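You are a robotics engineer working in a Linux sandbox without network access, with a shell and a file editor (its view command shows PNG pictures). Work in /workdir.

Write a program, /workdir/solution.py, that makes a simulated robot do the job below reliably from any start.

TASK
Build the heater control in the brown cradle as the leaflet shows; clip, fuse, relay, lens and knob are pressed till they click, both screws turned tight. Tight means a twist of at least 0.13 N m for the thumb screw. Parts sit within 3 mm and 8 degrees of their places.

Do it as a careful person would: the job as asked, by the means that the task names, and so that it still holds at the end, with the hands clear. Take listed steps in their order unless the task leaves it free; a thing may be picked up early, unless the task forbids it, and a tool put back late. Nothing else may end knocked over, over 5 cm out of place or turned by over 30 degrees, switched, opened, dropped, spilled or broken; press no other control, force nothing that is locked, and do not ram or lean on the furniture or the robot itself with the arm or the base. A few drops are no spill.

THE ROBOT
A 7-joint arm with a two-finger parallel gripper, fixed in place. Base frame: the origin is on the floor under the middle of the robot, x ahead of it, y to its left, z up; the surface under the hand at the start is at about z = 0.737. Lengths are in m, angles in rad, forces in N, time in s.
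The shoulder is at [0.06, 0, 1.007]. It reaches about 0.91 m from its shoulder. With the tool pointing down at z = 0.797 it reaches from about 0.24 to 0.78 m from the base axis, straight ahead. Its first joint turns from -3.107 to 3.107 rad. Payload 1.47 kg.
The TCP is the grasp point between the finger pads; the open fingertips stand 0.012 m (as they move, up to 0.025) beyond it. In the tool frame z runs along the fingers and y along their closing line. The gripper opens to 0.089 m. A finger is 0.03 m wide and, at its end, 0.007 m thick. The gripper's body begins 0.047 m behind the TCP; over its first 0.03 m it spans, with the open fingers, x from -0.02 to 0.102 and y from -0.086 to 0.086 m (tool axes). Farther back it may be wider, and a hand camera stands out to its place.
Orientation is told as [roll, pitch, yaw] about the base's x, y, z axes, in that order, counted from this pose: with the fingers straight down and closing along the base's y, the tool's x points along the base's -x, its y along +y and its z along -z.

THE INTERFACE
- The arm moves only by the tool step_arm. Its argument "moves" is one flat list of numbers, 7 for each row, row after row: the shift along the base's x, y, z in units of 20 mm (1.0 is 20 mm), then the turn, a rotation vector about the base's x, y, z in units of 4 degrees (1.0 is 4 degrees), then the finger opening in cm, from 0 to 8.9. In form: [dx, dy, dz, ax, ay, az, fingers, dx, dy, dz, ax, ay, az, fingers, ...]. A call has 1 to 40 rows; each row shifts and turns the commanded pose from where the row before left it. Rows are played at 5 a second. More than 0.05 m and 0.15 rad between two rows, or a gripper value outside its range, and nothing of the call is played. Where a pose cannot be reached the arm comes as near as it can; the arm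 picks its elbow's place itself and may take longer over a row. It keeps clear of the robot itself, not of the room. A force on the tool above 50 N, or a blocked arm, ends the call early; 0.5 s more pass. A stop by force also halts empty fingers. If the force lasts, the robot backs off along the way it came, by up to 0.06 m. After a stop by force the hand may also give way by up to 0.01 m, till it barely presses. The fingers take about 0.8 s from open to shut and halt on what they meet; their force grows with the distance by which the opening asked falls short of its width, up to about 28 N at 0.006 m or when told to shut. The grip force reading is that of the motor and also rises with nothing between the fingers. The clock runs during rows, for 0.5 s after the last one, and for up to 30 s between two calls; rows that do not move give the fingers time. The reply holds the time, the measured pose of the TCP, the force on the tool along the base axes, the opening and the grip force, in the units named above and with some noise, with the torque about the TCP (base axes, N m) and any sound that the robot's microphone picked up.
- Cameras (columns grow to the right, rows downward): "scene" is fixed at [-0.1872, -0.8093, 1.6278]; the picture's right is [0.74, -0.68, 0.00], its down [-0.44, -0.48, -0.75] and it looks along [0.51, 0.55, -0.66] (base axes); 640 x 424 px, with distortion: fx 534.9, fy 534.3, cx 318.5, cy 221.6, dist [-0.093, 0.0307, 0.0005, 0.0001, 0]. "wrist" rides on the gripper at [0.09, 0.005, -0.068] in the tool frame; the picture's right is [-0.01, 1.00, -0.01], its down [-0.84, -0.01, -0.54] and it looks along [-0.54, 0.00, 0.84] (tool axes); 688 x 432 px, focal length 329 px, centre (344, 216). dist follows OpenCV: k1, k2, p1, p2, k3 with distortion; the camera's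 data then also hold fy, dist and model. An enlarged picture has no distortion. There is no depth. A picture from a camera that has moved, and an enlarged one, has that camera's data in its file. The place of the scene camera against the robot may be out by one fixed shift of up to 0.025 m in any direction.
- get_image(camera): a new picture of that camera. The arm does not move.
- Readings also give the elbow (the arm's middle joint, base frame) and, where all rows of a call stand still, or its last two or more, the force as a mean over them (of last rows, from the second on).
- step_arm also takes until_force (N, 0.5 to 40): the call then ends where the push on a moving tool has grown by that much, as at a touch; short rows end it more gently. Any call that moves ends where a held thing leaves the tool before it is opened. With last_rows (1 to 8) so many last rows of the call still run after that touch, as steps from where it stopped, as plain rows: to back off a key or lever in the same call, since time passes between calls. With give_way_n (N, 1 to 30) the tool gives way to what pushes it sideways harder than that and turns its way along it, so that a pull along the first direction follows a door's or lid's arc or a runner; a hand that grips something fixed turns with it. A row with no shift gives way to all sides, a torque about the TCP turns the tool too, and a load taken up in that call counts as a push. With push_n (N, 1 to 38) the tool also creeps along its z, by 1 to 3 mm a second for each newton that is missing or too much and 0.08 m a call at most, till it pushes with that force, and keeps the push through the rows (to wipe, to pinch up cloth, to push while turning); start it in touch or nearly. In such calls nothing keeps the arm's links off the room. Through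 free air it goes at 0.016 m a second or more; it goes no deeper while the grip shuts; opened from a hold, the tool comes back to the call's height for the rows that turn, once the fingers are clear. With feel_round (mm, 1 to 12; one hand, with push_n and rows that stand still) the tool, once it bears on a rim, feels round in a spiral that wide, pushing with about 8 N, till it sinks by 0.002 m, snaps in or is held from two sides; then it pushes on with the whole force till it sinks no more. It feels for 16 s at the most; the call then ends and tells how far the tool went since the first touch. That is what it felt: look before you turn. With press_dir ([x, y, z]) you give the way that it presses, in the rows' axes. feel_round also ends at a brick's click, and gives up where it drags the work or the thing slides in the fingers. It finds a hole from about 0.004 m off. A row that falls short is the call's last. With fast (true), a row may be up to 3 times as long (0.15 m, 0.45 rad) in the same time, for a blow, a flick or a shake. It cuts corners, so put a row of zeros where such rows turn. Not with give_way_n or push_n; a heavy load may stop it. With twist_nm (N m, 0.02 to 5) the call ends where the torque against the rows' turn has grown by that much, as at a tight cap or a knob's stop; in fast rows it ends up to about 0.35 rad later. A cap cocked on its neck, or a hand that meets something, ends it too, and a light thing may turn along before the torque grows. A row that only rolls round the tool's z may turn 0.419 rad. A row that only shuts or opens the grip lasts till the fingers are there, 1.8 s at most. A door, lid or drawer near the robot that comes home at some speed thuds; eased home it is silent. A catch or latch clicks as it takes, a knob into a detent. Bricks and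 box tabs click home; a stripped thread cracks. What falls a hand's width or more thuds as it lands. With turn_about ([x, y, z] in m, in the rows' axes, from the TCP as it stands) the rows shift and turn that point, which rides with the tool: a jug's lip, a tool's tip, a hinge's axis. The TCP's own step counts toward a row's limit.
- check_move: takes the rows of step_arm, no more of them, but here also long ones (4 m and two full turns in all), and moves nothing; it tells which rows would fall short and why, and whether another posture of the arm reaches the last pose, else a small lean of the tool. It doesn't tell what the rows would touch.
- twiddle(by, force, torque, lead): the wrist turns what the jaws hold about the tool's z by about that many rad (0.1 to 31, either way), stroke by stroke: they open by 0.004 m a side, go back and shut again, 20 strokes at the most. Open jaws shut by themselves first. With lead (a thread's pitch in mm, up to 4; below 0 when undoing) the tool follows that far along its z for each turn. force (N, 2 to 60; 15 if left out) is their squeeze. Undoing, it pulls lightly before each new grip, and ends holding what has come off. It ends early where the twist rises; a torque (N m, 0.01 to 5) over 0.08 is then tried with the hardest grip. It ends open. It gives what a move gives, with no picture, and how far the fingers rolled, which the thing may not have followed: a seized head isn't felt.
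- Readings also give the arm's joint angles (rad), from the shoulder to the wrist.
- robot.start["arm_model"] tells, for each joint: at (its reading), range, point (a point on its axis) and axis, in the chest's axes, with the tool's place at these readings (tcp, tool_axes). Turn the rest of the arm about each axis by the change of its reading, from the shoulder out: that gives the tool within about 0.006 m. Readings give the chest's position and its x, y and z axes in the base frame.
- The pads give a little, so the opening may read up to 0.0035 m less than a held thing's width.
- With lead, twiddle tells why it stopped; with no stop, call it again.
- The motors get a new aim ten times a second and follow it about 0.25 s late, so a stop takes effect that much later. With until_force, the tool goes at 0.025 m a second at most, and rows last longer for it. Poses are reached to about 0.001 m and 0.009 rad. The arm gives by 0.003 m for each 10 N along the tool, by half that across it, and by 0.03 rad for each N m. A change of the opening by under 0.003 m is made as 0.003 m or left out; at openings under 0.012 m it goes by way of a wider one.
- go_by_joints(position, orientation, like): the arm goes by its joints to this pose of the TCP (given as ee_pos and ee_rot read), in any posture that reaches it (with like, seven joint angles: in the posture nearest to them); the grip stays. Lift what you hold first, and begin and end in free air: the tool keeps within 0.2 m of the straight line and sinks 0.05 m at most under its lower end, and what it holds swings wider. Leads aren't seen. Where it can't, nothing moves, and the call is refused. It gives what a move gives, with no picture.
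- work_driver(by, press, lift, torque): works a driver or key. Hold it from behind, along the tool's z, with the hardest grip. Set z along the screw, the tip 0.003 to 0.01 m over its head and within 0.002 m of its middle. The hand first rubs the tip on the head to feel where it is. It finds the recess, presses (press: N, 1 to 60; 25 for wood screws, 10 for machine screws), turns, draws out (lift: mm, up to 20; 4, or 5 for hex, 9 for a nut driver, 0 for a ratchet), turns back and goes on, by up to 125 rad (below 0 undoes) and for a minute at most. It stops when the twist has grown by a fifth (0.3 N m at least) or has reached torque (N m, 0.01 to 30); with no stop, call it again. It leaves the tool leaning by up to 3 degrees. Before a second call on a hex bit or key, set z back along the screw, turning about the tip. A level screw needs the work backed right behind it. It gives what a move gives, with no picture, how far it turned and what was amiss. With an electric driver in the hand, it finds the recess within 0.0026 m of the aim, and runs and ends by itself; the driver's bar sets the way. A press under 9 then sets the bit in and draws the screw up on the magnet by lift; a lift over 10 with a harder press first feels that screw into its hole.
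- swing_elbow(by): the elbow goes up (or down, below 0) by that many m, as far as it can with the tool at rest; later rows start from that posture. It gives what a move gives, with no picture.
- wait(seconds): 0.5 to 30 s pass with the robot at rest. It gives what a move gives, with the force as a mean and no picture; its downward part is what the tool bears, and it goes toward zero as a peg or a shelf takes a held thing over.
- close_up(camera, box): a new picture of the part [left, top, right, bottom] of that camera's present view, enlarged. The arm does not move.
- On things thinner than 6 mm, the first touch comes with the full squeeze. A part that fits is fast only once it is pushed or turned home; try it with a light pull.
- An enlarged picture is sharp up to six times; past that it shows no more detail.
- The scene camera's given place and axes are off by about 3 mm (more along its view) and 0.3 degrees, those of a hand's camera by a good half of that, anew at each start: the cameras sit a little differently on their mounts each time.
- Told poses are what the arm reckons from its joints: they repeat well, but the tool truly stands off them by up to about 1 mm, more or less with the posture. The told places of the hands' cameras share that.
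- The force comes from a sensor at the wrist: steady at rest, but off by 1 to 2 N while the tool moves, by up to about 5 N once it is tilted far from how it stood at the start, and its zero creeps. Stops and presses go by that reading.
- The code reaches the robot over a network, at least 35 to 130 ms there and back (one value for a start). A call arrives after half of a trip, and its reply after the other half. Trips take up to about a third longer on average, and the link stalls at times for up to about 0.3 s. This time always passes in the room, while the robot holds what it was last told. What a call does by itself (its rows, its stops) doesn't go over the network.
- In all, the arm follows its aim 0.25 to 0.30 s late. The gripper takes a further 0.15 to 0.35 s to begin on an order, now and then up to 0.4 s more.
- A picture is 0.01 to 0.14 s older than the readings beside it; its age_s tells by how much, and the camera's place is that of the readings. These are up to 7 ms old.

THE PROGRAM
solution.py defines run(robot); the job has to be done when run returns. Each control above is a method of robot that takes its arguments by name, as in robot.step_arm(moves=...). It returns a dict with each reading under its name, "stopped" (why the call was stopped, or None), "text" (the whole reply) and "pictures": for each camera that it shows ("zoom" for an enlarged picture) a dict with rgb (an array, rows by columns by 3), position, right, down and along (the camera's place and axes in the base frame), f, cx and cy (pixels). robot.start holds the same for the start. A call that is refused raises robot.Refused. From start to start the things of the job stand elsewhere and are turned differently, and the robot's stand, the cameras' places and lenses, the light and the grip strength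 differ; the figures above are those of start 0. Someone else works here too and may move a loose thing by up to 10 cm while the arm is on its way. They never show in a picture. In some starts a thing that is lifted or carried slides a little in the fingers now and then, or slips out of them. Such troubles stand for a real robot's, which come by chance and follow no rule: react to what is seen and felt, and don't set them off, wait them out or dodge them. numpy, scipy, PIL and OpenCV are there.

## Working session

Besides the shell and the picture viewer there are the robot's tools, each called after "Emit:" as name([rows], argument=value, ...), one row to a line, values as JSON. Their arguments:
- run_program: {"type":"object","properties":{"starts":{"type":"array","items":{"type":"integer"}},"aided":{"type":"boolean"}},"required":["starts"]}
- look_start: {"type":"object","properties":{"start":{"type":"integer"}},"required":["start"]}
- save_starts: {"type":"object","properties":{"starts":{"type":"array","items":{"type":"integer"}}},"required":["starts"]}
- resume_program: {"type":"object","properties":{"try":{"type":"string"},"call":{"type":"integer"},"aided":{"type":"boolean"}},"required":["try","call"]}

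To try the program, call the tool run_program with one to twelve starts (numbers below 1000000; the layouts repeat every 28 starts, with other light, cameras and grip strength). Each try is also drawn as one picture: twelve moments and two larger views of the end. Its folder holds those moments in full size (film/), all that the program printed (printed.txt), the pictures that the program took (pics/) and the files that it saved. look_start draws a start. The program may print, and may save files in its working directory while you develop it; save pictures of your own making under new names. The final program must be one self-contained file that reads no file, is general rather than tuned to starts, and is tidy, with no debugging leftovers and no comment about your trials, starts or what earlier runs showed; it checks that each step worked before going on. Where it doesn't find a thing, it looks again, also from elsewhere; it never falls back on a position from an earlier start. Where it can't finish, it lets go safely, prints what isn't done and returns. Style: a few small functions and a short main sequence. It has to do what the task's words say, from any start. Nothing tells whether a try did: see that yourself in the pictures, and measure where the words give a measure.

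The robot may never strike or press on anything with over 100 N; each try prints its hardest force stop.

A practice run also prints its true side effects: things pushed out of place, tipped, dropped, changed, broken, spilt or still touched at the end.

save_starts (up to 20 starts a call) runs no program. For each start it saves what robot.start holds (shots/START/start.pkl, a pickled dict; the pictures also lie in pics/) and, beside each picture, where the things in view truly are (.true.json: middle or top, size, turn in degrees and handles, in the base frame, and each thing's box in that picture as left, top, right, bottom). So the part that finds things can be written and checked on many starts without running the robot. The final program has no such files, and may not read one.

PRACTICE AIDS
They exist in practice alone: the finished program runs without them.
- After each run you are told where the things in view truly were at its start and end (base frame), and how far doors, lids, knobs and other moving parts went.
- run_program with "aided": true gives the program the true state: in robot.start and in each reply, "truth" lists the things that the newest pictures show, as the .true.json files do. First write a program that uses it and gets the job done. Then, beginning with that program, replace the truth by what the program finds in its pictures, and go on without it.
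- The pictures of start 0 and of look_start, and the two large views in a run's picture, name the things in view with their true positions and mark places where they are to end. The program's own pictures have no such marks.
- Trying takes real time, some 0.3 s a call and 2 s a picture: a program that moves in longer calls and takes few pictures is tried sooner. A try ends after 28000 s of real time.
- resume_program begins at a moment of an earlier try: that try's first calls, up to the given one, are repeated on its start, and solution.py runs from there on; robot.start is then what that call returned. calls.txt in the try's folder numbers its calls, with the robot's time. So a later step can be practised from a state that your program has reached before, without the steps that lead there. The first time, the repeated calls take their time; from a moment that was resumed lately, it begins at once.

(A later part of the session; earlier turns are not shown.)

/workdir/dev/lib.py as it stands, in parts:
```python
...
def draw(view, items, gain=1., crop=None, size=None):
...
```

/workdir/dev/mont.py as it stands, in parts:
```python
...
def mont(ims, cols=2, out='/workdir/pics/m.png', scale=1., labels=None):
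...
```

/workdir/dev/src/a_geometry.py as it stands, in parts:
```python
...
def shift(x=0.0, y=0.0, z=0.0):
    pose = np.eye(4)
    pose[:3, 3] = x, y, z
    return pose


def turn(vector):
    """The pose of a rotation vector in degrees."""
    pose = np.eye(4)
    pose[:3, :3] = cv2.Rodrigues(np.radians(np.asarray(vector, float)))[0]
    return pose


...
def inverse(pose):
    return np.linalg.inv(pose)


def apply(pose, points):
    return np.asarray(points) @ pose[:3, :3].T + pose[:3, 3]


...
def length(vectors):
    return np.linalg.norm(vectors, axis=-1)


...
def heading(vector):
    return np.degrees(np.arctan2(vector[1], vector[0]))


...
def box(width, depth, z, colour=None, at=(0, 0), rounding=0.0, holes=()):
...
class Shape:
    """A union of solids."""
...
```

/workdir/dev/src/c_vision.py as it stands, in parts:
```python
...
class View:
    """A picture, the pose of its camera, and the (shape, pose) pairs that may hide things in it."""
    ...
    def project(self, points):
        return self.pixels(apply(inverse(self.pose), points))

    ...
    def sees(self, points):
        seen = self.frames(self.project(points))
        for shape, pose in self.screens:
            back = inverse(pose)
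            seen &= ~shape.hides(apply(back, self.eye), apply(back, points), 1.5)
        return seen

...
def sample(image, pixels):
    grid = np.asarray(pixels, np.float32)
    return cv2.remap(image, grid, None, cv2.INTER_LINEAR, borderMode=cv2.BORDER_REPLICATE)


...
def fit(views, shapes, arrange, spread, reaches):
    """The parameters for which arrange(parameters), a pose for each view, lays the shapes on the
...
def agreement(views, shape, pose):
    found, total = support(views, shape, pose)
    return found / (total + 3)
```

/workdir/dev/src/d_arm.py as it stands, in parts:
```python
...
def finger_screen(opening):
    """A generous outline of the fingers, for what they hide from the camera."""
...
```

```bash
cd /workdir && cat dev/src/c_vision.py dev/src/d_arm.py dev/src/f_setup.py dev/exp1.py dev/lib.py dev/mont.py
```

```text
# ---------------------------------------------------------------- fitting shapes to pictures

class View:
    """A picture, the pose of its camera, and the (shape, pose) pairs that may hide things in it."""

    def __init__(self, picture, pose, screens=()):
        self.rgb = picture["rgb"]
        self.focal, self.centre = picture["f"], np.array([picture["cx"], picture["cy"]]) - 0.5
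        self.size = np.array(self.rgb.shape[1::-1])
        self.pose, self.screens = pose, list(screens)
        self.tone = np.log(self.rgb.astype(np.float32) + 25)
        self.blurs = {}

    @property
    def eye(self):
        return self.pose[:3, 3]

    def blurred(self, sigma):
        sigma = round(2 * sigma) / 2
        if sigma not in self.blurs:
            self.blurs[sigma] = cv2.GaussianBlur(self.tone, (0, 0), sigma)
        return self.blurs[sigma]

    def pixels(self, local):
        return self.focal * local[..., :2] / np.maximum(local[..., 2:], 1) + self.centre

    def project(self, points):
        return self.pixels(apply(inverse(self.pose), points))

    def rays(self, pixels):
        flat = (np.asarray(pixels, float) - self.centre) / self.focal
        return flat @ self.pose[:3, :2].T + self.pose[:3, 2]

    def on_level(self, pixels, height):
        rays = self.rays(pixels)
        return self.eye + rays * (height - self.eye[2]) / np.minimum(rays[..., 2:], -1e-3)

    def frames(self, pixels, margin=3):
        return np.all((pixels > margin) & (pixels < self.size - 1 - margin), axis=-1)

    def sees(self, points):
        seen = self.frames(self.project(points))
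        for shape, pose in self.screens:
            back = inverse(pose)
            seen &= ~shape.hides(apply(back, self.eye), apply(back, points), 1.5)
        return seen

    def contour(self, shape, pose):
        """The visible edge points of a shape, with their pixels, normals there and weights."""
        points, tangents, weights = shape.contour(apply(inverse(pose), self.eye))
        placed = apply(pose, points)
        pixels = self.project(placed)
        along = (self.project(apply(pose, points + 0.1 * tangents)) - pixels) * 10
        foreshortening = length(along) * length(placed - self.eye) / self.focal
        seen = self.sees(placed) & (foreshortening > 0.2)
        normals = unit(along) @ [[0, 1], [-1, 0]]
        return points[seen], pixels[seen], normals[seen], (weights * np.minimum(foreshortening, 1))[seen]

    def zoom(self, point):
        """Pixels per mm at a point."""
        return self.focal / max(apply(inverse(self.pose), point)[2], 1)


def sample(image, pixels):
    grid = np.asarray(pixels, np.float32)
    return cv2.remap(image, grid, None, cv2.INTER_LINEAR, borderMode=cv2.BORDER_REPLICATE)


def nearest_edges(view, pixels, normals, reach):
    """How many pixels along each normal the picture has an edge, and how distinct it is (0 to 1)."""
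    step = max(0.7, reach / 10)
    image = view.blurred(max(1.0, step))
    offsets = np.arange(-12, 13) * step
    lines = pixels[:, None] + offsets[:, None] * normals[:, None]
    aside = 2 * step * (normals @ [[0, 1], [-1, 0]])[:, None]
    left, middle, right = (sample(image, lines + k * aside) for k in (-1, 0, 1))
    across = length(np.gradient(left + middle + right, axis=1)) / 3 * max(1.0, step) / step
    strength = np.maximum(across - length(right - left) / 4, 0)
    peak = (across[:, 1:-1] >= across[:, :-2]) & (across[:, 1:-1] > across[:, 2:])
    distinct = peak * (strength ** 2 / (strength ** 2 + 0.02 ** 2))[:, 1:-1]
    merit = distinct * strength[:, 1:-1] ** 0.3 * np.exp(-(offsets[1:-1] / reach) ** 2)
    rows, best = np.arange(len(pixels)), merit.argmax(1)
    before, at, after = (across[rows, best + k] for k in range(3))
    fraction = np.clip((before - after) / (2 * (before - 2 * at + after) - 1e-9), -0.5, 0.5)
    return offsets[best + 1] + fraction * step, distinct[rows, best]


def fit(views, shapes, arrange, spread, reaches):
    """The parameters for which arrange(parameters), a pose for each view, lays the shapes on the
    pictures' edges. `spread` is how far each parameter is expected to be from zero."""
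    values, stiffness = np.zeros(len(spread)), 1 / np.square(spread)
    for reach in reaches:
        poses = arrange(values)
        varied = [arrange(values + 1e-3 * step) for step in np.eye(len(values))]
        rows = [edge_equations(view, shape, poses[i], [other[i] for other in varied], reach)
                for i, (view, shape) in enumerate(zip(views, shapes))]
        weights, gaps, slopes = np.split(np.vstack(rows), [1, 2], axis=1)
        change = np.zeros(len(values))
        for attempt in range(6):
            softness = reach / (3 if attempt else 1)
            trust = 15 * weights / (1 + ((gaps - slopes @ change[:, None]) / softness) ** 2) ** 1.5
            change = np.linalg.solve(slopes.T @ (trust * slopes) + np.diag(stiffness),
                                     slopes.T @ (trust * gaps)[:, 0] - stiffness * values)
        values += change
    return values


def edge_equations(view, shape, pose, varied, reach):
    """For each contour point: its weight, its gap to the picture's edge, and how parameters move it."""
    points, pixels, normals, weights = view.contour(shape, pose)
    if not len(points):
        return np.zeros((0, 2 + len(varied)))
    zoom = view.zoom(apply(pose, points.mean(0)))
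    gaps, distinct = nearest_edges(view, pixels, normals, max(2.0, reach * zoom))
    slopes = [dot(view.project(apply(other, points)) - pixels, normals) / zoom / 1e-3 for other in varied]
    return np.column_stack([weights * distinct, gaps / zoom, *slopes])


def refine(views, shape, pose, spread=(3, 3, 1, 0.2, 0.2, 8), reaches=(2, 1.5, 1, 0.6, 0.4), axes=np.eye(4)):
    """The pose that suits the pictures best; `spread` is in mm and degrees along `axes`."""
    pivot = shift(*(apply(pose, shape.middle) - axes[:3, 3])) @ axes
    step = fit(views, [shape] * len(views), lambda s: [nudged(pose, s, pivot)] * len(views), spread, reaches)
    return nudged(pose, step, pivot)


def support(views, shape, pose):
    """The length of contour that lies on edges in the pictures, and the length that is in view."""
    found = total = 0.0
    for view in views:
        points, pixels, normals, weights = view.contour(shape, pose)
        if len(points):
            tolerance = 0.8 + 0.25 * view.zoom(apply(pose, points.mean(0)))
            gaps, distinct = nearest_edges(view, pixels, normals, 1.5 * tolerance)
            found += (weights * distinct) @ np.exp(-(gaps / tolerance) ** 4)
            total += weights.sum()
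    return found, total


def agreement(views, shape, pose):
    found, total = support(views, shape, pose)
    return found / (total + 3)


# ---------------------------------------------------------------- the hand and the arm

class Trouble(Exception):
    """Something did not go as planned; the step can be tried again."""


DOWN = np.diag([-1.0, 1, -1, 1])


def hand_turn(facing, lean=0.0):
    """The tool's orientation with its camera facing that way; a positive lean lifts the camera."""
    return turn(facing * Z) @ turn(lean * Y) @ DOWN


def facing_and_lean(pose):
    return heading(pose[:3, 1]) - 90, np.degrees(np.arctan2(pose[2, 0], -pose[2, 2]))


def fingertip(opening):
    """How far the fingertips stand beyond the TCP; the fingers swing on links of 55 mm."""
    return np.sqrt(55 ** 2 - (opening / 2 - 9) ** 2) - 29.85


@functools.lru_cache(maxsize=32)
def finger_shape(opening):
    solids = []
    for side in (-1, 1):
        for inner, thickness, half, tip in ((0, 2, 14.7, fingertip(opening) - 1), (2, 5, 15.75, fingertip(opening))):
            y = side * (opening / 2 + inner + thickness / 2)
            corner = rod(7.2, (-thickness / 2, thickness / 2), "black")
            solids += [box(2 * half, thickness, (tip - 41, tip - 3.6), "black", (0, y)),
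                       box(2 * half - 7.2, thickness, (tip - 41, tip), "black", (0, y)),
                       *[corner.moved(shift(x * (half - 3.6), y, tip - 3.6) @ turn(90 * X)) for x in (-1, 1)]]
        solids.append(box(14.7, 7, (tip - 41, tip - 11), "black", (0, side * (opening / 2 + 10.5))))
    return Shape(solids)


@functools.lru_cache(maxsize=32)
def finger_screen(opening):
    """A generous outline of the fingers, for what they hide from the camera."""
    tip = fingertip(opening)
    return Shape([box(width, outer - inner, (tip - back, tip - front), at=(0, side * (opening + inner + outer) / 2))
                  for side in (-1, 1)
                  for width, inner, outer, front, back in ((29.6, -0.1, 2, 0.6, 42), (32.4, 1.7, 7.6, -0.4, 42),
                                                           (18, 7, 15, 10, 42), (32, 2, 18, 39, 60),
                                                           (32, 2, 36, 48, 80))])


def camera_pose(picture):
    pose = shift(*(1000 * np.asarray(picture["position"])))
    axes = np.column_stack([picture["right"], picture["down"], picture["along"]])
    pose[:3, :3] = Rotation.from_matrix(axes).as_matrix()
    return pose


def between(start, goal, pace=30.0):
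    """Rows along the straight way from one pose to another, at most `pace` mm apart."""
    way, spin = goal[:3, 3] - start[:3, 3], rotation_vector(inverse(start) @ goal)
    count = int(max(length(way) / pace, length(spin) / 7)) + 1
    return [shift(*(t * way)) @ start @ turn(t * spin) for t in np.arange(1, count + 1) / count]


class Arm:
    def __init__(self, robot):
        self.robot, self.clicked = robot, False
        self.note(robot.start)
        self.aim, self.opening = self.pose, self.width
        self.shoulder = 1000 * np.add(robot.start["chest position"], robot.start["arm_model"]["point"][1])
        picture = self.call("get_image", camera="wrist")["pictures"]["wrist"]
        self.lens = View(picture, inverse(self.pose) @ camera_pose(picture))
        self.correction = np.eye(4)

    def note(self, reply):
        self.pose = shift(*(1000 * np.asarray(reply["ee_pos"])))
        self.pose[:3, :3] = Rotation.from_euler("xyz", reply["ee_rot"]).as_matrix() @ DOWN[:3, :3]
        self.force, self.joints = np.array(reply["ft_force"]), np.degrees(reply["joint angles"])
        self.width = float(np.clip(1000 * reply["grip_width"], 0, 89))

    def call(self, name, **arguments):
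        reply = getattr(self.robot, name)(**arguments)
        if "ee_pos" in reply:
            self.note(reply)
        self.clicked |= "click" in reply["text"]
        return reply

    def rows(self, poses):
        return [float(value) for a, b in zip([self.aim, *poses], poses)
                for value in (*((b - a)[:3, 3] / 20), *(rotation_vector(b @ inverse(a)) / 4), self.opening / 10)]

    def follow(self, poses, **options):
        """Plays the poses as rows; returns why the arm stopped short, or None."""
        for first in range(0, len(poses), 40):
            batch = poses[first:first + 40]
            stopped = self.call("step_arm", moves=self.rows(batch), **options)["stopped"]
            if stopped:
                self.aim = self.aim_after_stop(batch) if "row's line" in stopped else self.pose
                return stopped
            self.aim = batch[-1]
        return None

    def aim_after_stop(self, batch):
        line = [pose for a, b in zip([self.aim, *batch], batch) for pose in between(a, b, 0.25)]
        return min(line, key=lambda pose: length((pose - self.pose)[:3, 3]))

    def move(self, goal, pace=30.0, **options):
        return self.follow(between(self.aim, goal, pace), **options)

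    def rise(self, height, pace=10.0, **options):
        return self.move(shift(z=height) @ self.aim, pace, **options)

    def set_fingers(self, opening):
        self.opening = float(np.clip(opening, 0, 89))
        self.follow([self.aim] * 2)

    def wrist_turn(self, pose):
        """Roughly the last joint's angle at a pose."""
        return wrap(heading(pose[:3, 3] - 150 * pose[:3, 2] - self.shoulder) - facing_and_lean(pose)[0] + 180)

    def wrist(self, pose):
        """Where the middle of the wrist is when it is turned toward the shoulder."""
        behind = pose[:3, 3] - 247 * pose[:3, 2]
        inward = self.shoulder - behind
        return behind + 76 * unit(inward - (inward @ pose[:3, 2]) * pose[:3, 2])

    def reaches(self, pose):
        stretch = self.wrist(pose) - self.shoulder
        return length(stretch) < 636 and length(stretch[:2]) > 118 and abs(self.wrist_turn(pose)) < 168

    def sweep(self, start, goal):
        """Rows from one pose to another that turn the hand the way its last joint allows."""
        (facing, lean), (_, last_lean) = facing_and_lean(start), facing_and_lean(goal)
        ends = [pose[:3, 3] - 150 * pose[:3, 2] - self.shoulder for pose in (start, goal)]
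        spin = wrap(heading(ends[1]) - heading(ends[0])) - self.wrist_turn(goal) + self.wrist_turn(start)
        way = goal[:3, 3] - start[:3, 3]
        count = int(max(length(way) / 30, np.hypot(spin, last_lean - lean) / 7)) + 1
        poses = [shift(*(start[:3, 3] + t * way)) @ hand_turn(facing + t * spin, lean + t * (last_lean - lean))
                 for t in np.arange(1, count) / count]
        return [pose for a, b in zip([start, *poses], [*poses, goal]) for pose in between(a, b, 31)]

    def view(self, point=None, radius=None):
        """A picture from the wrist; enlarged to `radius` mm round a point if one is given."""
        if point is None:
            picture = self.call("get_image", camera="wrist")["pictures"]["wrist"]
        else:
            local, size = apply(inverse(self.pose), point), self.lens.size
            half = size / 2 * np.clip(2 * radius * self.lens.zoom(local) / size[1], 1 / 6, 0.99)
            middle = np.clip(self.lens.project(local), half + 0.01, size - half - 0.01)
            frame = [float(value) for value in (*(middle - half), *(middle + half))]
            picture = self.call("close_up", camera="wrist", box=frame)["pictures"]["zoom"]
        return View(picture, camera_pose(picture) @ self.correction,
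                    [(finger_screen(round(2 * self.width) / 2), self.pose)])

    def viewpoint(self, point, facing, lean, slant, distance):
        """The pose from which the camera sees a point along a ray `slant` degrees off the vertical."""
        eye = point + distance * apply(turn(facing * Z) @ turn(-slant * Y), Z)
        return shift(*eye) @ hand_turn(facing, lean) @ shift(*-self.lens.eye)


# ---------------------------------------------------------------- getting to know the bench

def cradle_in(view):
    """A rough pose of the cradle if the picture shows all of it."""
    tone = view.blurred(1.0)
    for redness in (0.1, 0.2, 0.0, 0.3):
        mask = cv2.morphologyEx(np.uint8(tone[..., 0] - tone[..., 1] > redness), cv2.MORPH_OPEN, np.ones((7, 7)))
        for outline in cv2.findContours(mask, cv2.RETR_EXTERNAL, cv2.CHAIN_APPROX_SIMPLE)[0]:
            points = np.float32(view.on_level(outline[:, 0], BENCH_HEIGHT + 12)[:, :2])
            middle, sides, angle = cv2.minAreaRect(points)
            if 190 < max(sides) < 290 and 65 < min(sides) < 125 and cv2.contourArea(points) > 0.6 * np.prod(sides) \
                    and view.frames(outline[:, 0]).all():
                scale = max(sides) / 233
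                poses = [shift(*middle, BENCH_HEIGHT) @ turn((angle + 90 * (sides[0] < sides[1]) + flip) * Z)
                         @ np.diag([scale, scale, scale, 1]) for flip in (0, 180)]
                spot = [[(x, y, 12) for x in range(-114, -99, 2) for y in range(-16, -1, 2)]]
                return max(poses, key=lambda pose: sample(tone, view.project(apply(pose, spot))).mean())
    return None


BENCH_HEIGHT = 740.0


def find_cradle(arm):
    """Looks over the bench from high up, farther and farther to either side, till the cradle shows."""
    arm.opening = 89.0
    arm.rise(max(0, BENCH_HEIGHT + 340 - arm.aim[2, 3]), 30)
    ahead = heading(arm.pose[:3, 3] - arm.shoulder)
    for aside, distance in itertools.product((0, -25, 25, -50, 50, -80, 80), (400,)):
        place = arm.shoulder + distance * apply(turn((ahead + aside) * Z), X)
        goal = shift(*place[:2], BENCH_HEIGHT + 340) @ hand_turn(ahead + aside + 180 - np.sign(arm.joints[6]) * 110, 10)
        arm.move(goal)
        pose = cradle_in(arm.view())
        if pose is not None:
            return pose
    raise Trouble("the cradle is not to be seen")


def calibrate(arm, rough):
    """Finds the cradle's pose, the kit's scale and the true place of the camera on the hand."""
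    views = []
    for end, twists in ((-70, (60, 180, 300)), (70, (300, 180, 60))):
        point = apply(rough, (end, 0, 12))
        for twist in twists:
            goal = shift(*(point + 120 * Z)) @ hand_turn(heading(point - arm.shoulder) + twist)
            arm.follow([*arm.sweep(arm.aim, goal), goal])
            views.append(arm.view(point, 60))
    cradle = Shape(CRADLE)
    shapes, hands = [cradle] * len(views), []
    for opening in (12, 40, 70):
        arm.set_fingers(opening)
        views.append(arm.view(apply(arm.pose, 12 * Z), 24 + opening / 5))
        views[-1].screens = []
        shapes.append(finger_shape(arm.width))
        hands.append(arm.pose)

    def cradle_pose(values):
        return nudged(rough, values, shift(*rough[:3, 3])) @ np.diag([*[1 + values[6] / 100] * 3, 1])

    def correction(values):
        return shift(*values[7:10]) @ turn(values[10:])

    def arrange(values):
        return [view.pose @ inverse(view.pose @ correction(values)) @ pose
                for view, pose in zip(views, [cradle_pose(values)] * 6 + hands)]

    values = fit(views, shapes, arrange, (10, 10, 10, 0.1, 0.1, 5, 4, 2, 2, 3, 0.1, 0.1, 0.1),
                 (12, 10, 8, 6, 4, 3, 2, 1.5, 1, 0.6, 0.4, 0.3))
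    quality = [agreement([view], shape, pose) for view, shape, pose in zip(views, shapes, arrange(values))]
    print('cal', values, np.array(quality))  #DEV
    if np.median(quality[:6]) < 0.4:
        raise Trouble("the cradle does not look as expected")
    arm.correction = correction(values)
    arm.lens.pose = arm.lens.pose @ arm.correction
    pose = cradle_pose(values)
    scale = length(pose[:3, 0])
    return pose @ np.diag([1 / scale] * 3 + [1]), scale
import pickle
np.set_printoptions(precision=2, suppress=True, linewidth=200)
def run(robot):
    arm=Arm(robot); rough=find_cradle(arm); T,s=calibrate(arm,rough)
    print(T[:3,3],heading(T[:3,0]),s,robot.start['truth'][0]['size'][0]/.19,robot.start['truth'][0]['foot_top_z'][0])
    out=[]; truth=[]
    arm.opening=89; arm.rise(220,30)
    for x,y in ((330,0),(0,-50),(-330,0)):
      for f in (0,180):
        p=apply(T,(x,y,0)); 
        g=shift(*apply(T,(x*.8,-70,350)))@hand_turn(heading(T[:3,0])+f,15)
        arm.follow([*arm.sweep(arm.aim,g),g]); v=arm.view(); out.append((v.rgb,v.focal,v.centre,v.pose,arm.pose))
    pickle.dump((T,s,out),open('wide.pkl','wb'))
import glob, sys, pickle, time
sys.path.insert(0,'/workdir/dev')
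SRC=''.join(open(f).read() for f in sorted(glob.glob('/workdir/dev/src/*.py')))
open('/workdir/dev/_sol.py','w').write(SRC)
from _sol import *
import _sol
from mont import mont
np.set_printoptions(precision=2, suppress=True, linewidth=200)
def campose(pic):
    T=np.eye(4); R=np.c_[pic['right'],pic['down'],pic['along']]; u,_,v=np.linalg.svd(R); T[:3,:3]=u@v; T[:3,3]=np.array(pic['position'])*1000; return T
def draw(view, items, gain=1., crop=None, size=None):
    im=np.clip(view.rgb[:,:,::-1]*gain,0,255).astype(np.uint8).copy(); allp=[]
    cs=[view.contour(s,T)[1] for s,T in items]
    o=np.zeros(2); k=1
    if crop and len(cs) and len(cs[0]):
        lo,hi=cs[0].min(0),cs[0].max(0); h=(hi-lo).max()/2*crop; o=(lo+hi)/2-h; k=size/(2*h)
        im=cv2.warpAffine(im,np.array([[k,0,-k*o[0]],[0,k,-k*o[1]]]),(size,size),flags=cv2.INTER_CUBIC)
    for px,col in zip(cs,itertools.cycle([(255,0,255),(0,255,255),(255,255,0),(0,0,255)])):
        for p in (px-o)*k: cv2.circle(im,tuple(np.int32(np.round(p*16))),12,col,-1,cv2.LINE_AA,4)
    return im
import cv2, numpy as np, sys, glob
def mont(ims, cols=2, out='/workdir/pics/m.png', scale=1., labels=None):
    h=max(i.shape[0] for i in ims); w=max(i.shape[1] for i in ims)
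    rows=(len(ims)+cols-1)//cols
    o=np.zeros((rows*h,cols*w,3),np.uint8)
    for k,i in enumerate(ims):
        y,x=k//cols*h,k%cols*w
        o[y:y+i.shape[0],x:x+i.shape[1]]=i
        if labels: cv2.putText(o,str(labels[k]),(x+3,y+int(14/scale)),0,.45/scale,(0,255,255),max(1,int(1/scale)),cv2.LINE_AA)
    if scale!=1: o=cv2.resize(o,None,fx=scale,fy=scale,interpolation=cv2.INTER_AREA)
    cv2.imwrite(out,o)
if __name__=='__main__':
    fs=sys.argv[3:]
    mont([cv2.imread(f) for f in fs], int(sys.argv[1]), scale=float(sys.argv[2]), labels=[f.split('/')[-1][:-4] for f in fs])
```

View /workdir/start0/pics/000_scene.png

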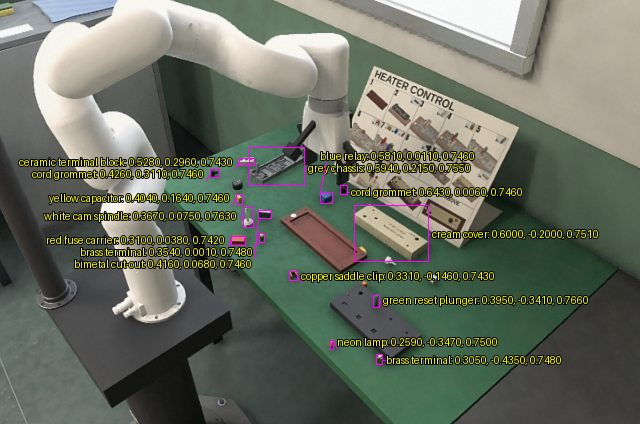

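View /workdir/start0/pics/000_wrist.png

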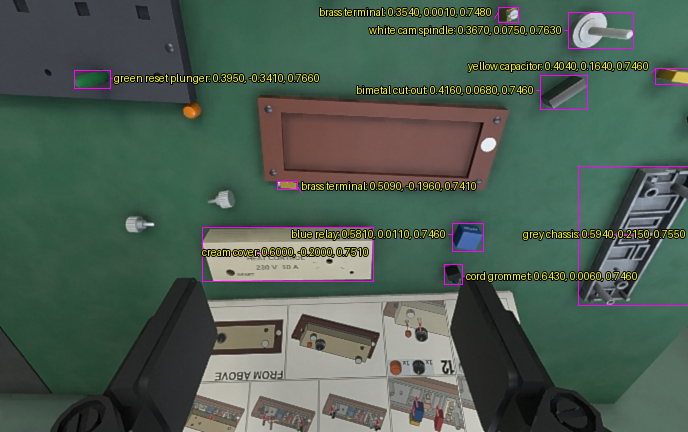

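View /workdir/pics/leaflet.png

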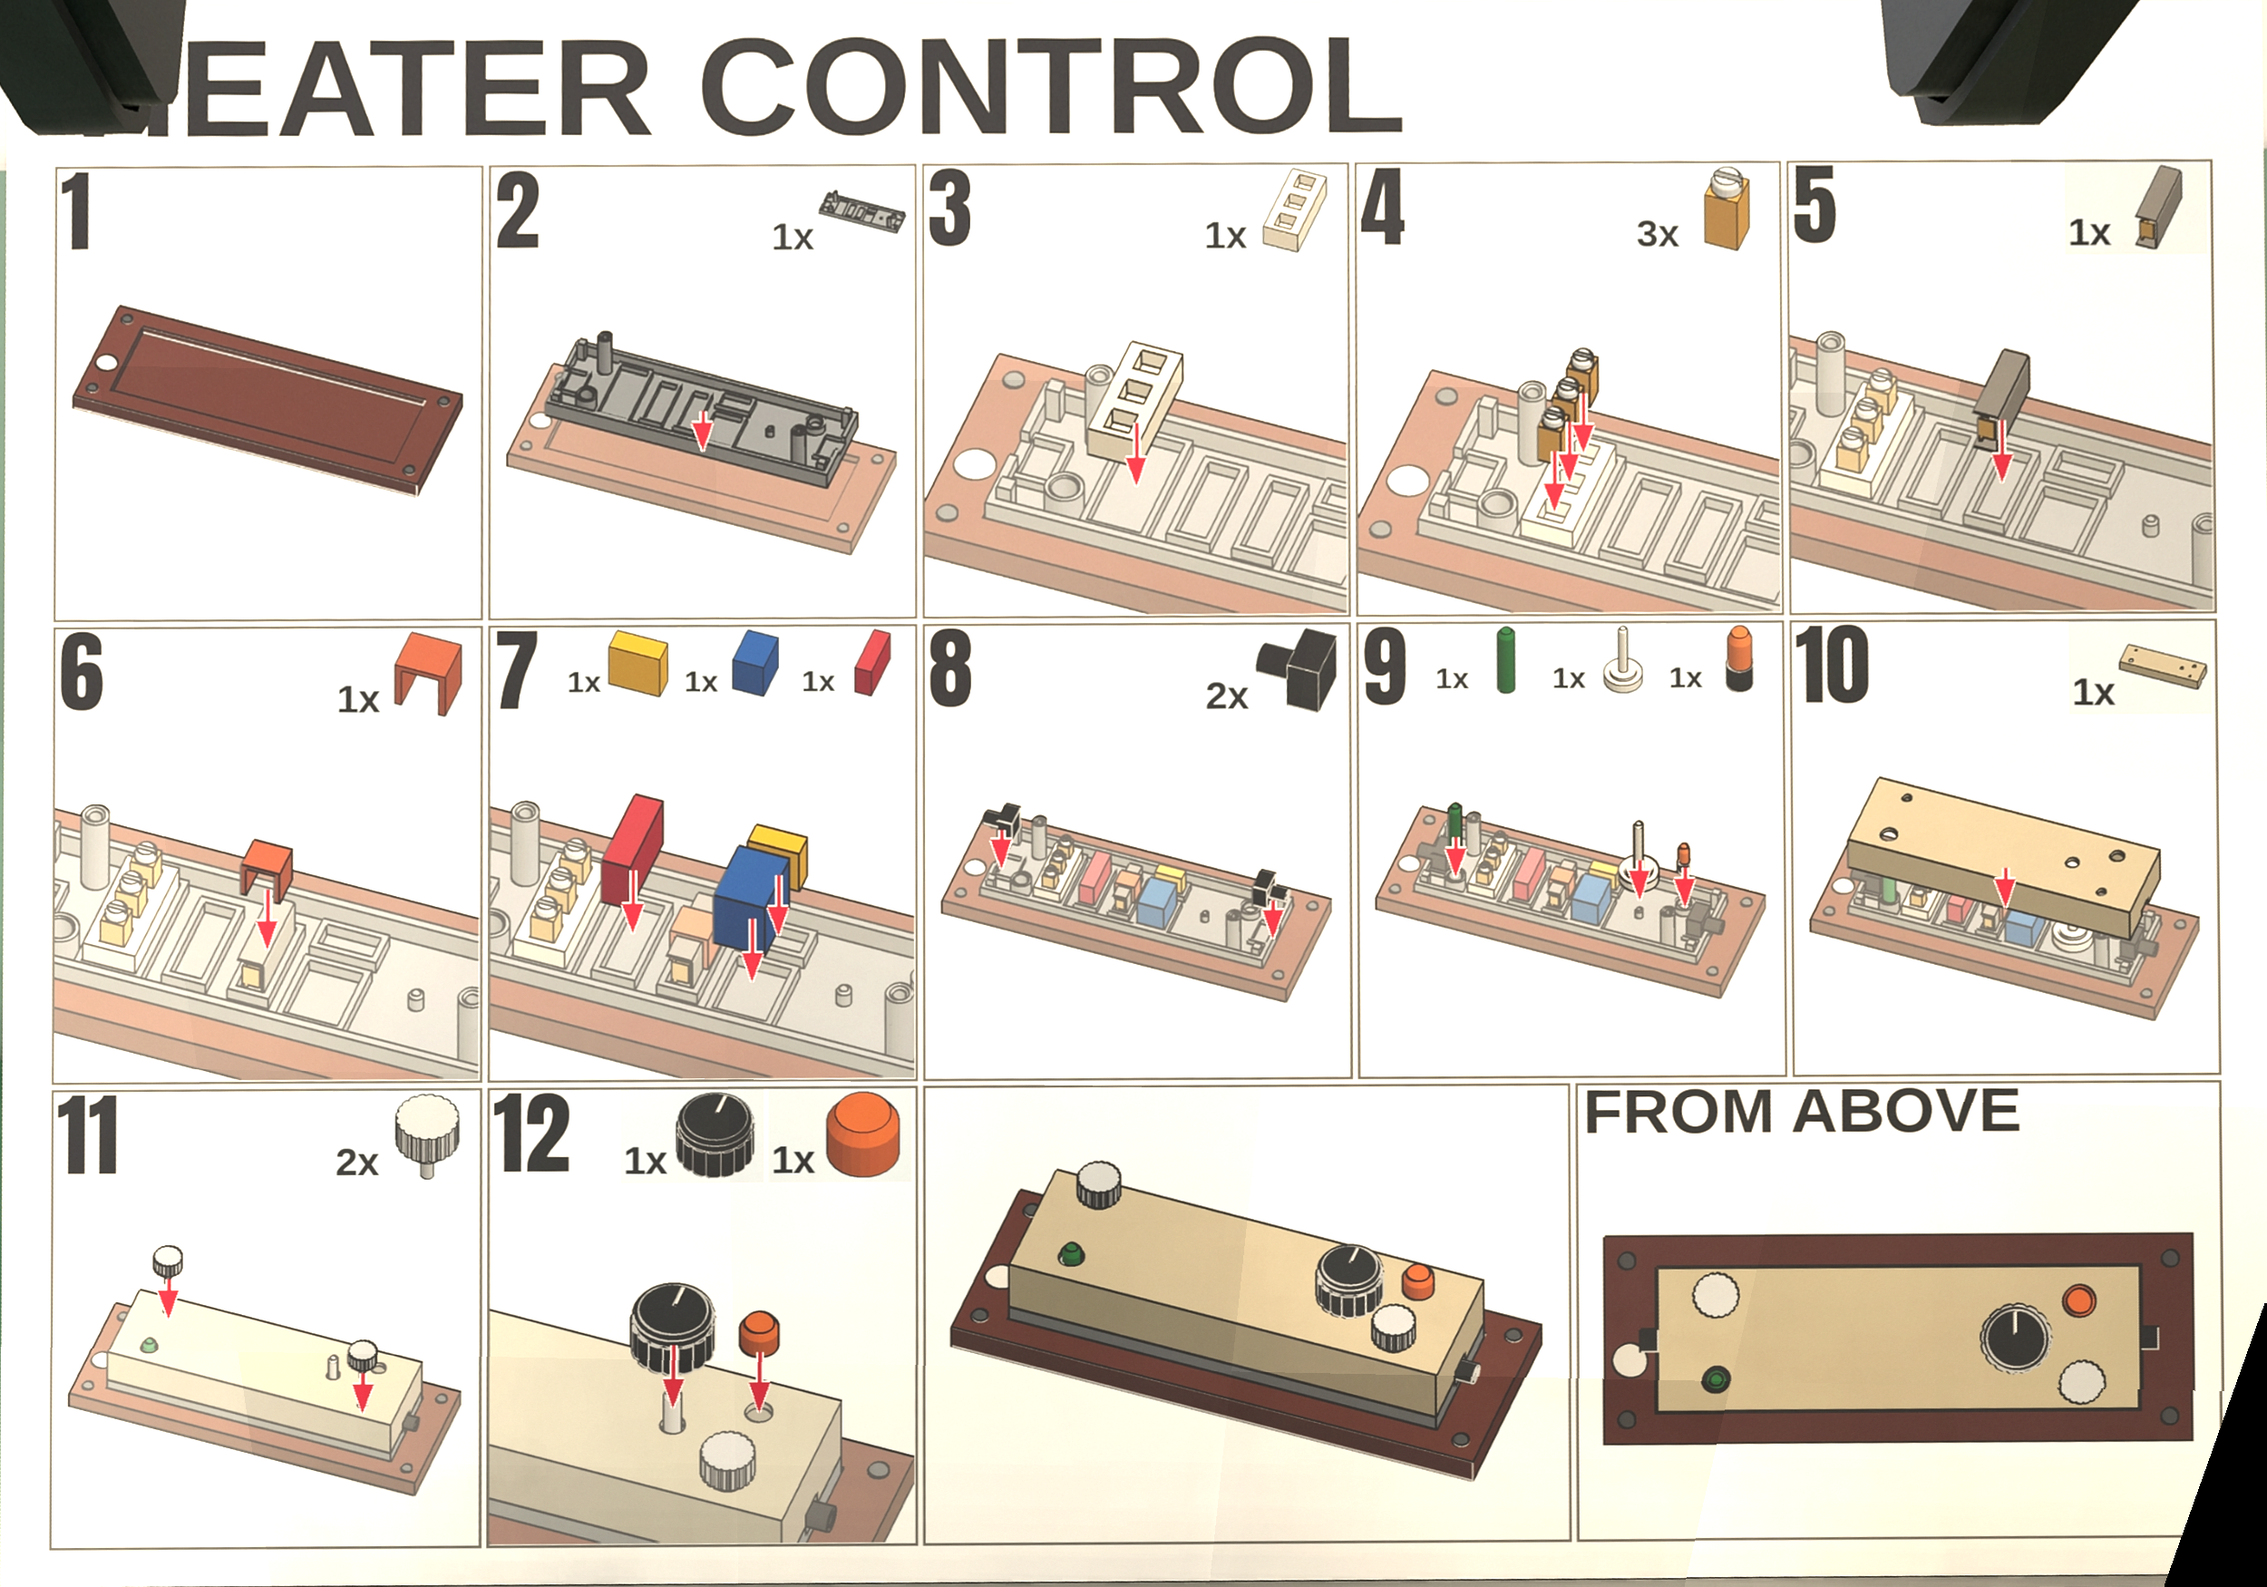

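```bash
cd /workdir && ls pics shots shots/0 shots/0/pics runs/013_start1 runs/013_start1/pics | head -120; python3 -c "
import json
d=json.load(open([__import__('glob').glob('shots/0/pics/*scene*.true.json')][0][0]))
print(json.dumps(d)[:3500])"
```

```text
pics:
l1.png
l2.png
l3.png
leaflet.png
m.png
m2.png

runs/013_start1:
calls.txt
film
film.png
pics
printed.txt
solution.py
wide.pkl

runs/013_start1/pics:
000_scene.json
000_scene.png
000_wrist.json
000_wrist.png
001_wrist.json
001_wrist.png
004_wrist.json
004_wrist.png
007_wrist.json
007_wrist.png
010_zoom.json
010_zoom.png
012_zoom.json
012_zoom.png
015_zoom.json
015_zoom.png
017_zoom.json
017_zoom.png
020_zoom.json
020_zoom.png
022_zoom.json
022_zoom.png
025_zoom.json
025_zoom.png
027_zoom.json
027_zoom.png
029_zoom.json
029_zoom.png
034_wrist.json
034_wrist.png
037_wrist.json
037_wrist.png
040_wrist.json
040_wrist.png
043_wrist.json
043_wrist.png
046_wrist.json
046_wrist.png
049_wrist.json
049_wrist.png

shots:
0
1
10
11
118
12
13
2
28
29
3
30
31
32
33
34
35
36
37
38
39
4
40
41
5
56
57
59
6
62
7
8
9
90

shots/0:
pics
start.pkl

shots/0/pics:
000_scene.json
000_scene.png
000_scene.true.json
000_wrist.json
000_wrist.png
000_wrist.true.json
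{"time_s": 0.0, "things": [{"name": "grey chassis", "centre": [0.594, 0.215, 0.755], "size": [0.192, 0.059, 0.037], "yaw": 2.0, "tilt": 0, "foot_top_z": [0.737, 0.774], "box": [249, 147, 304, 185]}, {"name": "ceramic terminal block", "centre": [0.528, 0.296, 0.743], "size": [0.018, 0.042, 0.013], "yaw": 50.0, "tilt": 0, "foot_top_z": [0.737, 0.75], "box": [239, 158, 254, 165]}, {"name": "brass terminal", "centre": [0.305, -0.435, 0.748], "size": [0.008, 0.008, 0.021], "yaw": -151.0, "tilt": 0, "foot_top_z": [0.737, 0.758], "box": [376, 354, 382, 364]}, {"name": "brass terminal", "centre": [0.354, 0.001, 0.748], "size": [0.008, 0.008, 0.021], "yaw": 111.0, "tilt": 0, "foot_top_z": [0.737, 0.758], "box": [259, 233, 264, 242]}, {"name": "brass terminal", "centre": [0.509, -0.196, 0.741], "size": [0.008, 0.008, 0.021], "yaw": 174.0, "tilt": 90, "foot_top_z": [0.737, 0.745]}, {"name": "bimetal cut-out", "centre": [0.416, 0.068, 0.746], "size": [0.009, 0.03, 0.018], "yaw": -142.0, "tilt": 0, "foot_top_z": [0.737, 0.755], "box": [258, 210, 271, 218]}, {"name": "yellow capacitor", "centre": [0.404, 0.164, 0.746], "size": [0.018, 0.008, 0.019], "yaw": -98.0, "tilt": 0, "foot_top_z": [0.737, 0.756], "box": [236, 194, 242, 204]}, {"name": "cord grommet", "centre": [0.426, 0.311, 0.746], "size": [0.021, 0.016, 0.018], "yaw": -35.0, "tilt": 0, "foot_top_z": [0.737, 0.755], "box": [210, 169, 219, 177]}, {"name": "cord grommet", "centre": [0.643, 0.006, 0.746], "size": [0.021, 0.016, 0.018], "yaw": 21.0, "tilt": 0, "foot_top_z": [0.737, 0.755], "box": [340, 185, 347, 194]}, {"name": "neon lamp", "centre": [0.259, -0.347, 0.75], "size": [0.008, 0.008, 0.025], "yaw": -47.0, "tilt": 0, "foot_top_z": [0.737, 0.762], "box": [330, 340, 333, 349]}, {"name": "white cam spindle", "centre": [0.367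, 0.075, 0.763], "size": [0.026, 0.026, 0.053], "yaw": -58.0, "tilt": 0, "foot_top_z": [0.737, 0.79], "box": [243, 207, 253, 227]}, {"name": "green reset plunger", "centre": [0.395, -0.341, 0.766], "size": [0.008, 0.008, 0.042], "yaw": -94.0, "tilt": 0, "foot_top_z": [0.745, 0.787], "box": [373, 295, 379, 307]}, {"name": "cream cover", "centre": [0.6, -0.2, 0.751], "size": [0.192, 0.059, 0.027], "yaw": 90.0, "tilt": 0, "foot_top_z": [0.737, 0.764], "box": [354, 205, 428, 261]}, {"name": "copper saddle clip", "centre": [0.331, -0.146, 0.743], "size": [0.014, 0.012, 0.015], "yaw": 158.0, "tilt": 90, "foot_top_z": [0.737, 0.749], "box": [289, 271, 297, 280]}, {"name": "red fuse carrier", "centre": [0.31, 0.038, 0.742], "size": [0.01, 0.032, 0.021], "yaw": -134.0, "tilt": 90, "foot_top_z": [0.737, 0.747], "box": [231, 236, 245, 245]}, {"name": "blue relay", "centre": [0.581, 0.011, 0.746], "size": [0.018, 0.024, 0.024], "yaw": -11.0, "tilt": 90, "foot_top_z": [0.737, 0.755], "box": [320, 192, 332, 203]}]}
```

```bash
cd /workdir && ls runs/013_start3/pics/*.png | tr '\n' ' '; python3 dev/mont.py 3 0.7 runs/013_start1/pics/00[47]_wrist.png runs/013_start1/pics/010_zoom.png $(ls runs/013_start3/pics/*_wrist.png | tail -n +3) $(ls runs/013_start3/pics/*_zoom.png | head -2)
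```

```text
runs/013_start3/pics/000_scene.png runs/013_start3/pics/000_wrist.png runs/013_start3/pics/001_wrist.png runs/013_start3/pics/004_wrist.png runs/013_start3/pics/007_wrist.png runs/013_start3/pics/010_zoom.png runs/013_start3/pics/012_zoom.png runs/013_start3/pics/015_zoom.png runs/013_start3/pics/017_zoom.png runs/013_start3/pics/020_zoom.png runs/013_start3/pics/022_zoom.png runs/013_start3/pics/025_zoom.png runs/013_start3/pics/027_zoom.png runs/013_start3/pics/029_zoom.png 
```

View /workdir/pics/m.png

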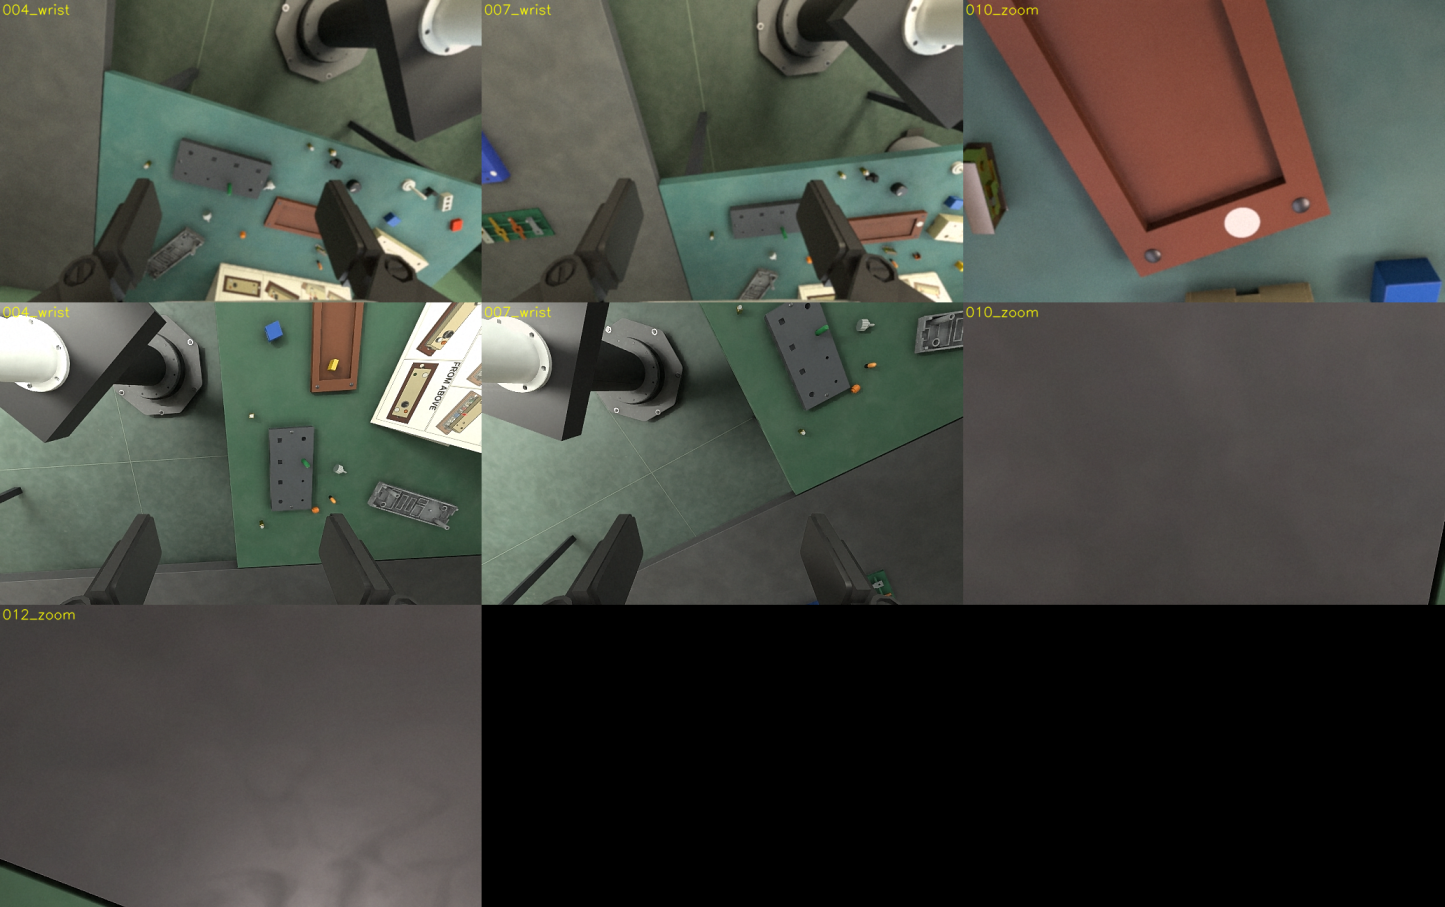

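```bash
cd /workdir && cat > /tmp/w.py <<'E'
import sys; sys.path.insert(0,'/workdir/dev')
from lib import *
ims=[]
for s in (4,8,10,12):
    T,sc,out=pickle.load(open(f'runs/013_start{s}/wide.pkl','rb'))
    xs=np.arange(-600,640,2.); ys=np.arange(420,-260,-2.)
    G=np.dstack([*np.meshgrid(xs,ys),np.zeros((len(ys),len(xs)))]); P=apply(T,G)
    best=np.full(G.shape[:2],1e9); o=np.zeros(G.shape,np.uint8)
    for rgb,f,c,cp,tp in out:
        v=View(dict(rgb=rgb,f=f,cx=c[0]+.5,cy=c[1]+.5),cp,[(finger_screen(89),tp)])
        ok=v.sees(P.reshape(-1,3)).reshape(G.shape[:2]); d=np.where(ok,length(P-v.eye),1e10)
        im=sample(rgb,v.project(P)); m=d<best; o[m]=im[m]; best[m]=d[m]
    o=o[:,:,::-1].copy()
    for x in range(-600,640,100): cv2.line(o,((x+600)//2,0),((x+600)//2,6),(0,255,255)); cv2.putText(o,str(x),((x+600)//2,18),0,.35,(0,255,255))
    for y in range(-200,420,100): cv2.line(o,(0,(420-y)//2),(6,(420-y)//2),(0,255,255)); cv2.putText(o,str(y),(8,(420-y)//2),0,.35,(0,255,255))
    ims.append(o); print(s,T[:3,3],heading(T[:3,0]),sc, apply(inverse(T),[60,0,1007]))
mont(ims,2)
E
python3 /tmp/w.py
```

```text
4 [421.81 472.68 744.39] -41.28203773874965 0.959010837904675 [  40.26 -593.91  262.57]
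8 [279.71 428.06 734.91] -38.06510602358755 0.9294871700073278 [  90.45 -472.5   272.22]
10 [458.59 -10.38 736.03] -86.59866181288193 1.0074121587345748 [ -33.57 -397.17  271.17]
12 [534.42 326.86 740.17] -49.11408821943848 0.9358522717158244 [ -63.43 -572.63  266.81]
```

View /workdir/pics/m.png

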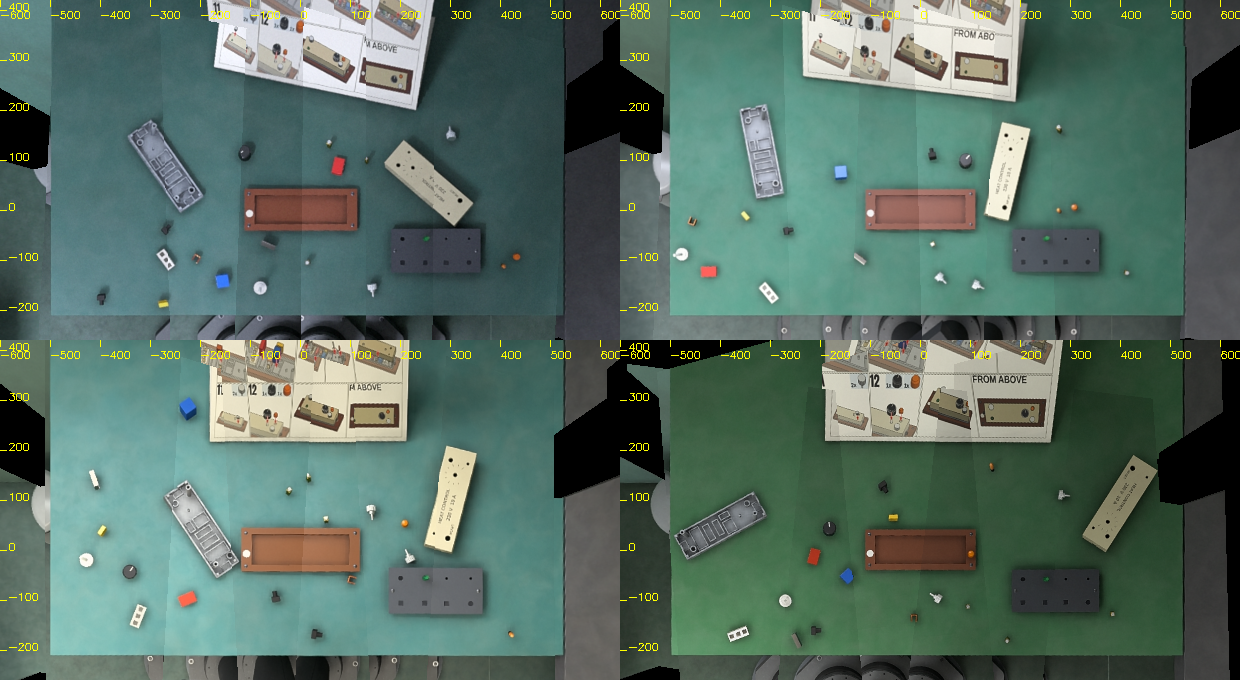

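```bash
cd /workdir && python3 dev/mont.py 4 0.6 $(for s in 1 2 3 4 5 6 7 8 9 10 11 13; do echo shots/$s/pics/000_scene.png; done)
```

```text
(no output)
```

View /workdir/pics/m.png

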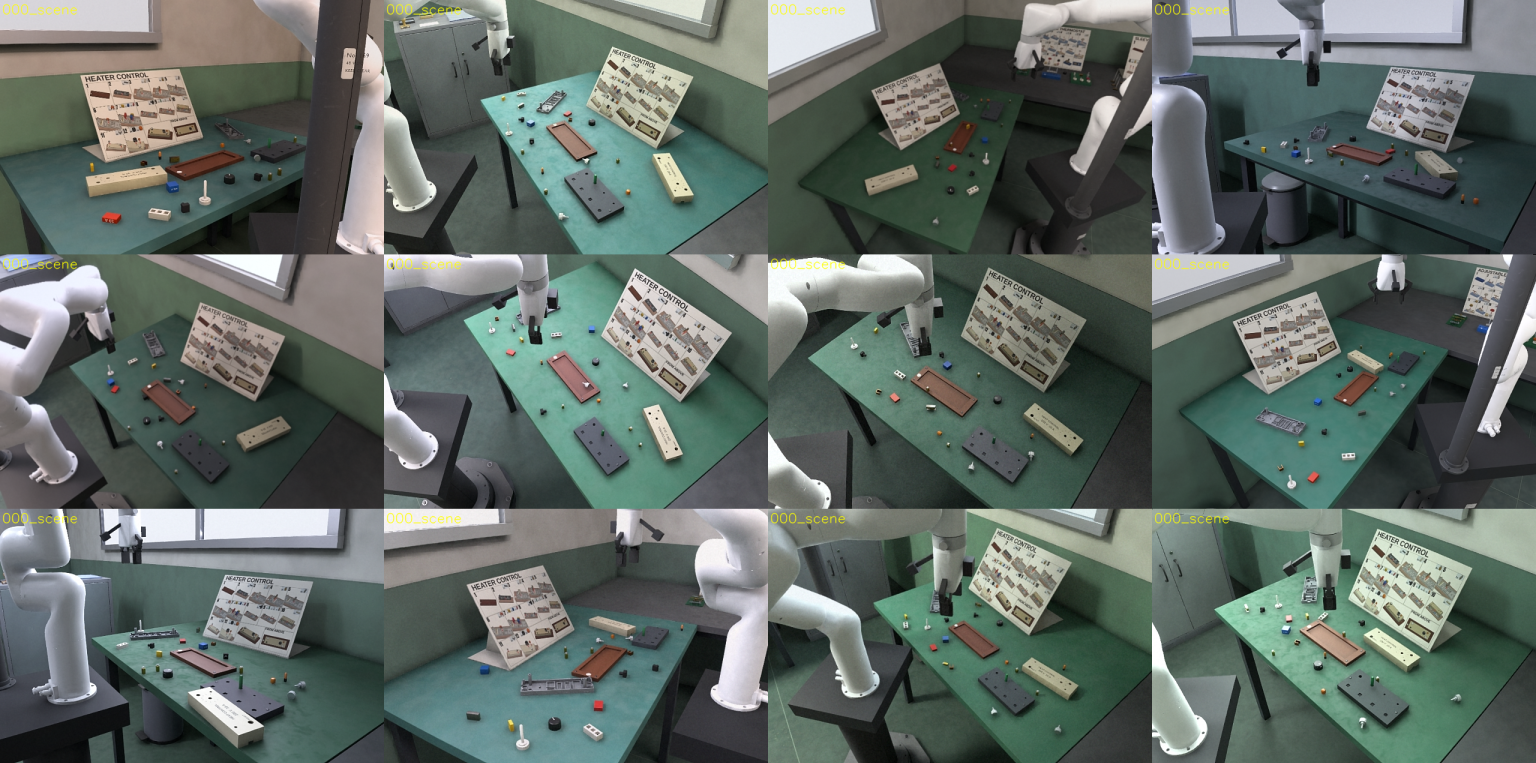

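```bash
cd /workdir && cat > /tmp/w.py <<'E'
import sys; sys.path.insert(0,'/workdir/dev')
from lib import *
ims=[]
for s,a,b in ((4,(-172,285),(235,203)),(8,(-232,268),(192,218)),(10,(-180,218),(214,218)),(12,(-190,218),(262,218))):
    T,sc,out=pickle.load(open(f'runs/013_start{s}/wide.pkl','rb'))
    vs=[View(dict(rgb=rgb,f=f,cx=c[0]+.5,cy=c[1]+.5),cp,[(finger_screen(89),tp)]) for rgb,f,c,cp,tp in out]
    a,b=np.array(a),np.array(b); w=length(b-a)
    sh=Shape([box(400,1,(0,280),'white')])
    def P(v): return T@shift(*((a+b)/2+v[:2]))@turn((heading(b-a)+v[2])*Z)@turn(-(25+v[3])*X)@np.diag([w/400+v[4]/100,1,w/400+v[5]/100,1])
    v=fit(vs,[sh]*6,lambda v:[P(v)]*6,(10,10,5,10,5,5),(30,20,20,15,10,10,6,4,3))
    print(s,v,w+4*v[4],280*(w/400+v[5]/100),agreement(vs,sh,P(v)))
    ims+=[draw(vs[i],[(sh,P(v))]) for i in (1,4)]
mont(ims,4,scale=.55)
E
python3 /tmp/w.py
```

```text
4 [-2.53 -0.74 -0.45  2.62 -0.37 -0.  ] 413.6909259465713 290.62479200578986 0.8696362504659865
8 [-1.92  0.12 -0.11  2.75  0.47  0.  ] 428.8310319120034 298.85655464369347 0.8584533779608051
10 [-2.56 -0.25 -0.12  3.17  0.17 -0.  ] 394.6842841229657 275.79999911273507 0.7564568132581022
12 [-1.9  -0.16 -0.42  2.82  0.02 -0.  ] 452.06585519735137 316.39999980960056 0.9321120560224315
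```

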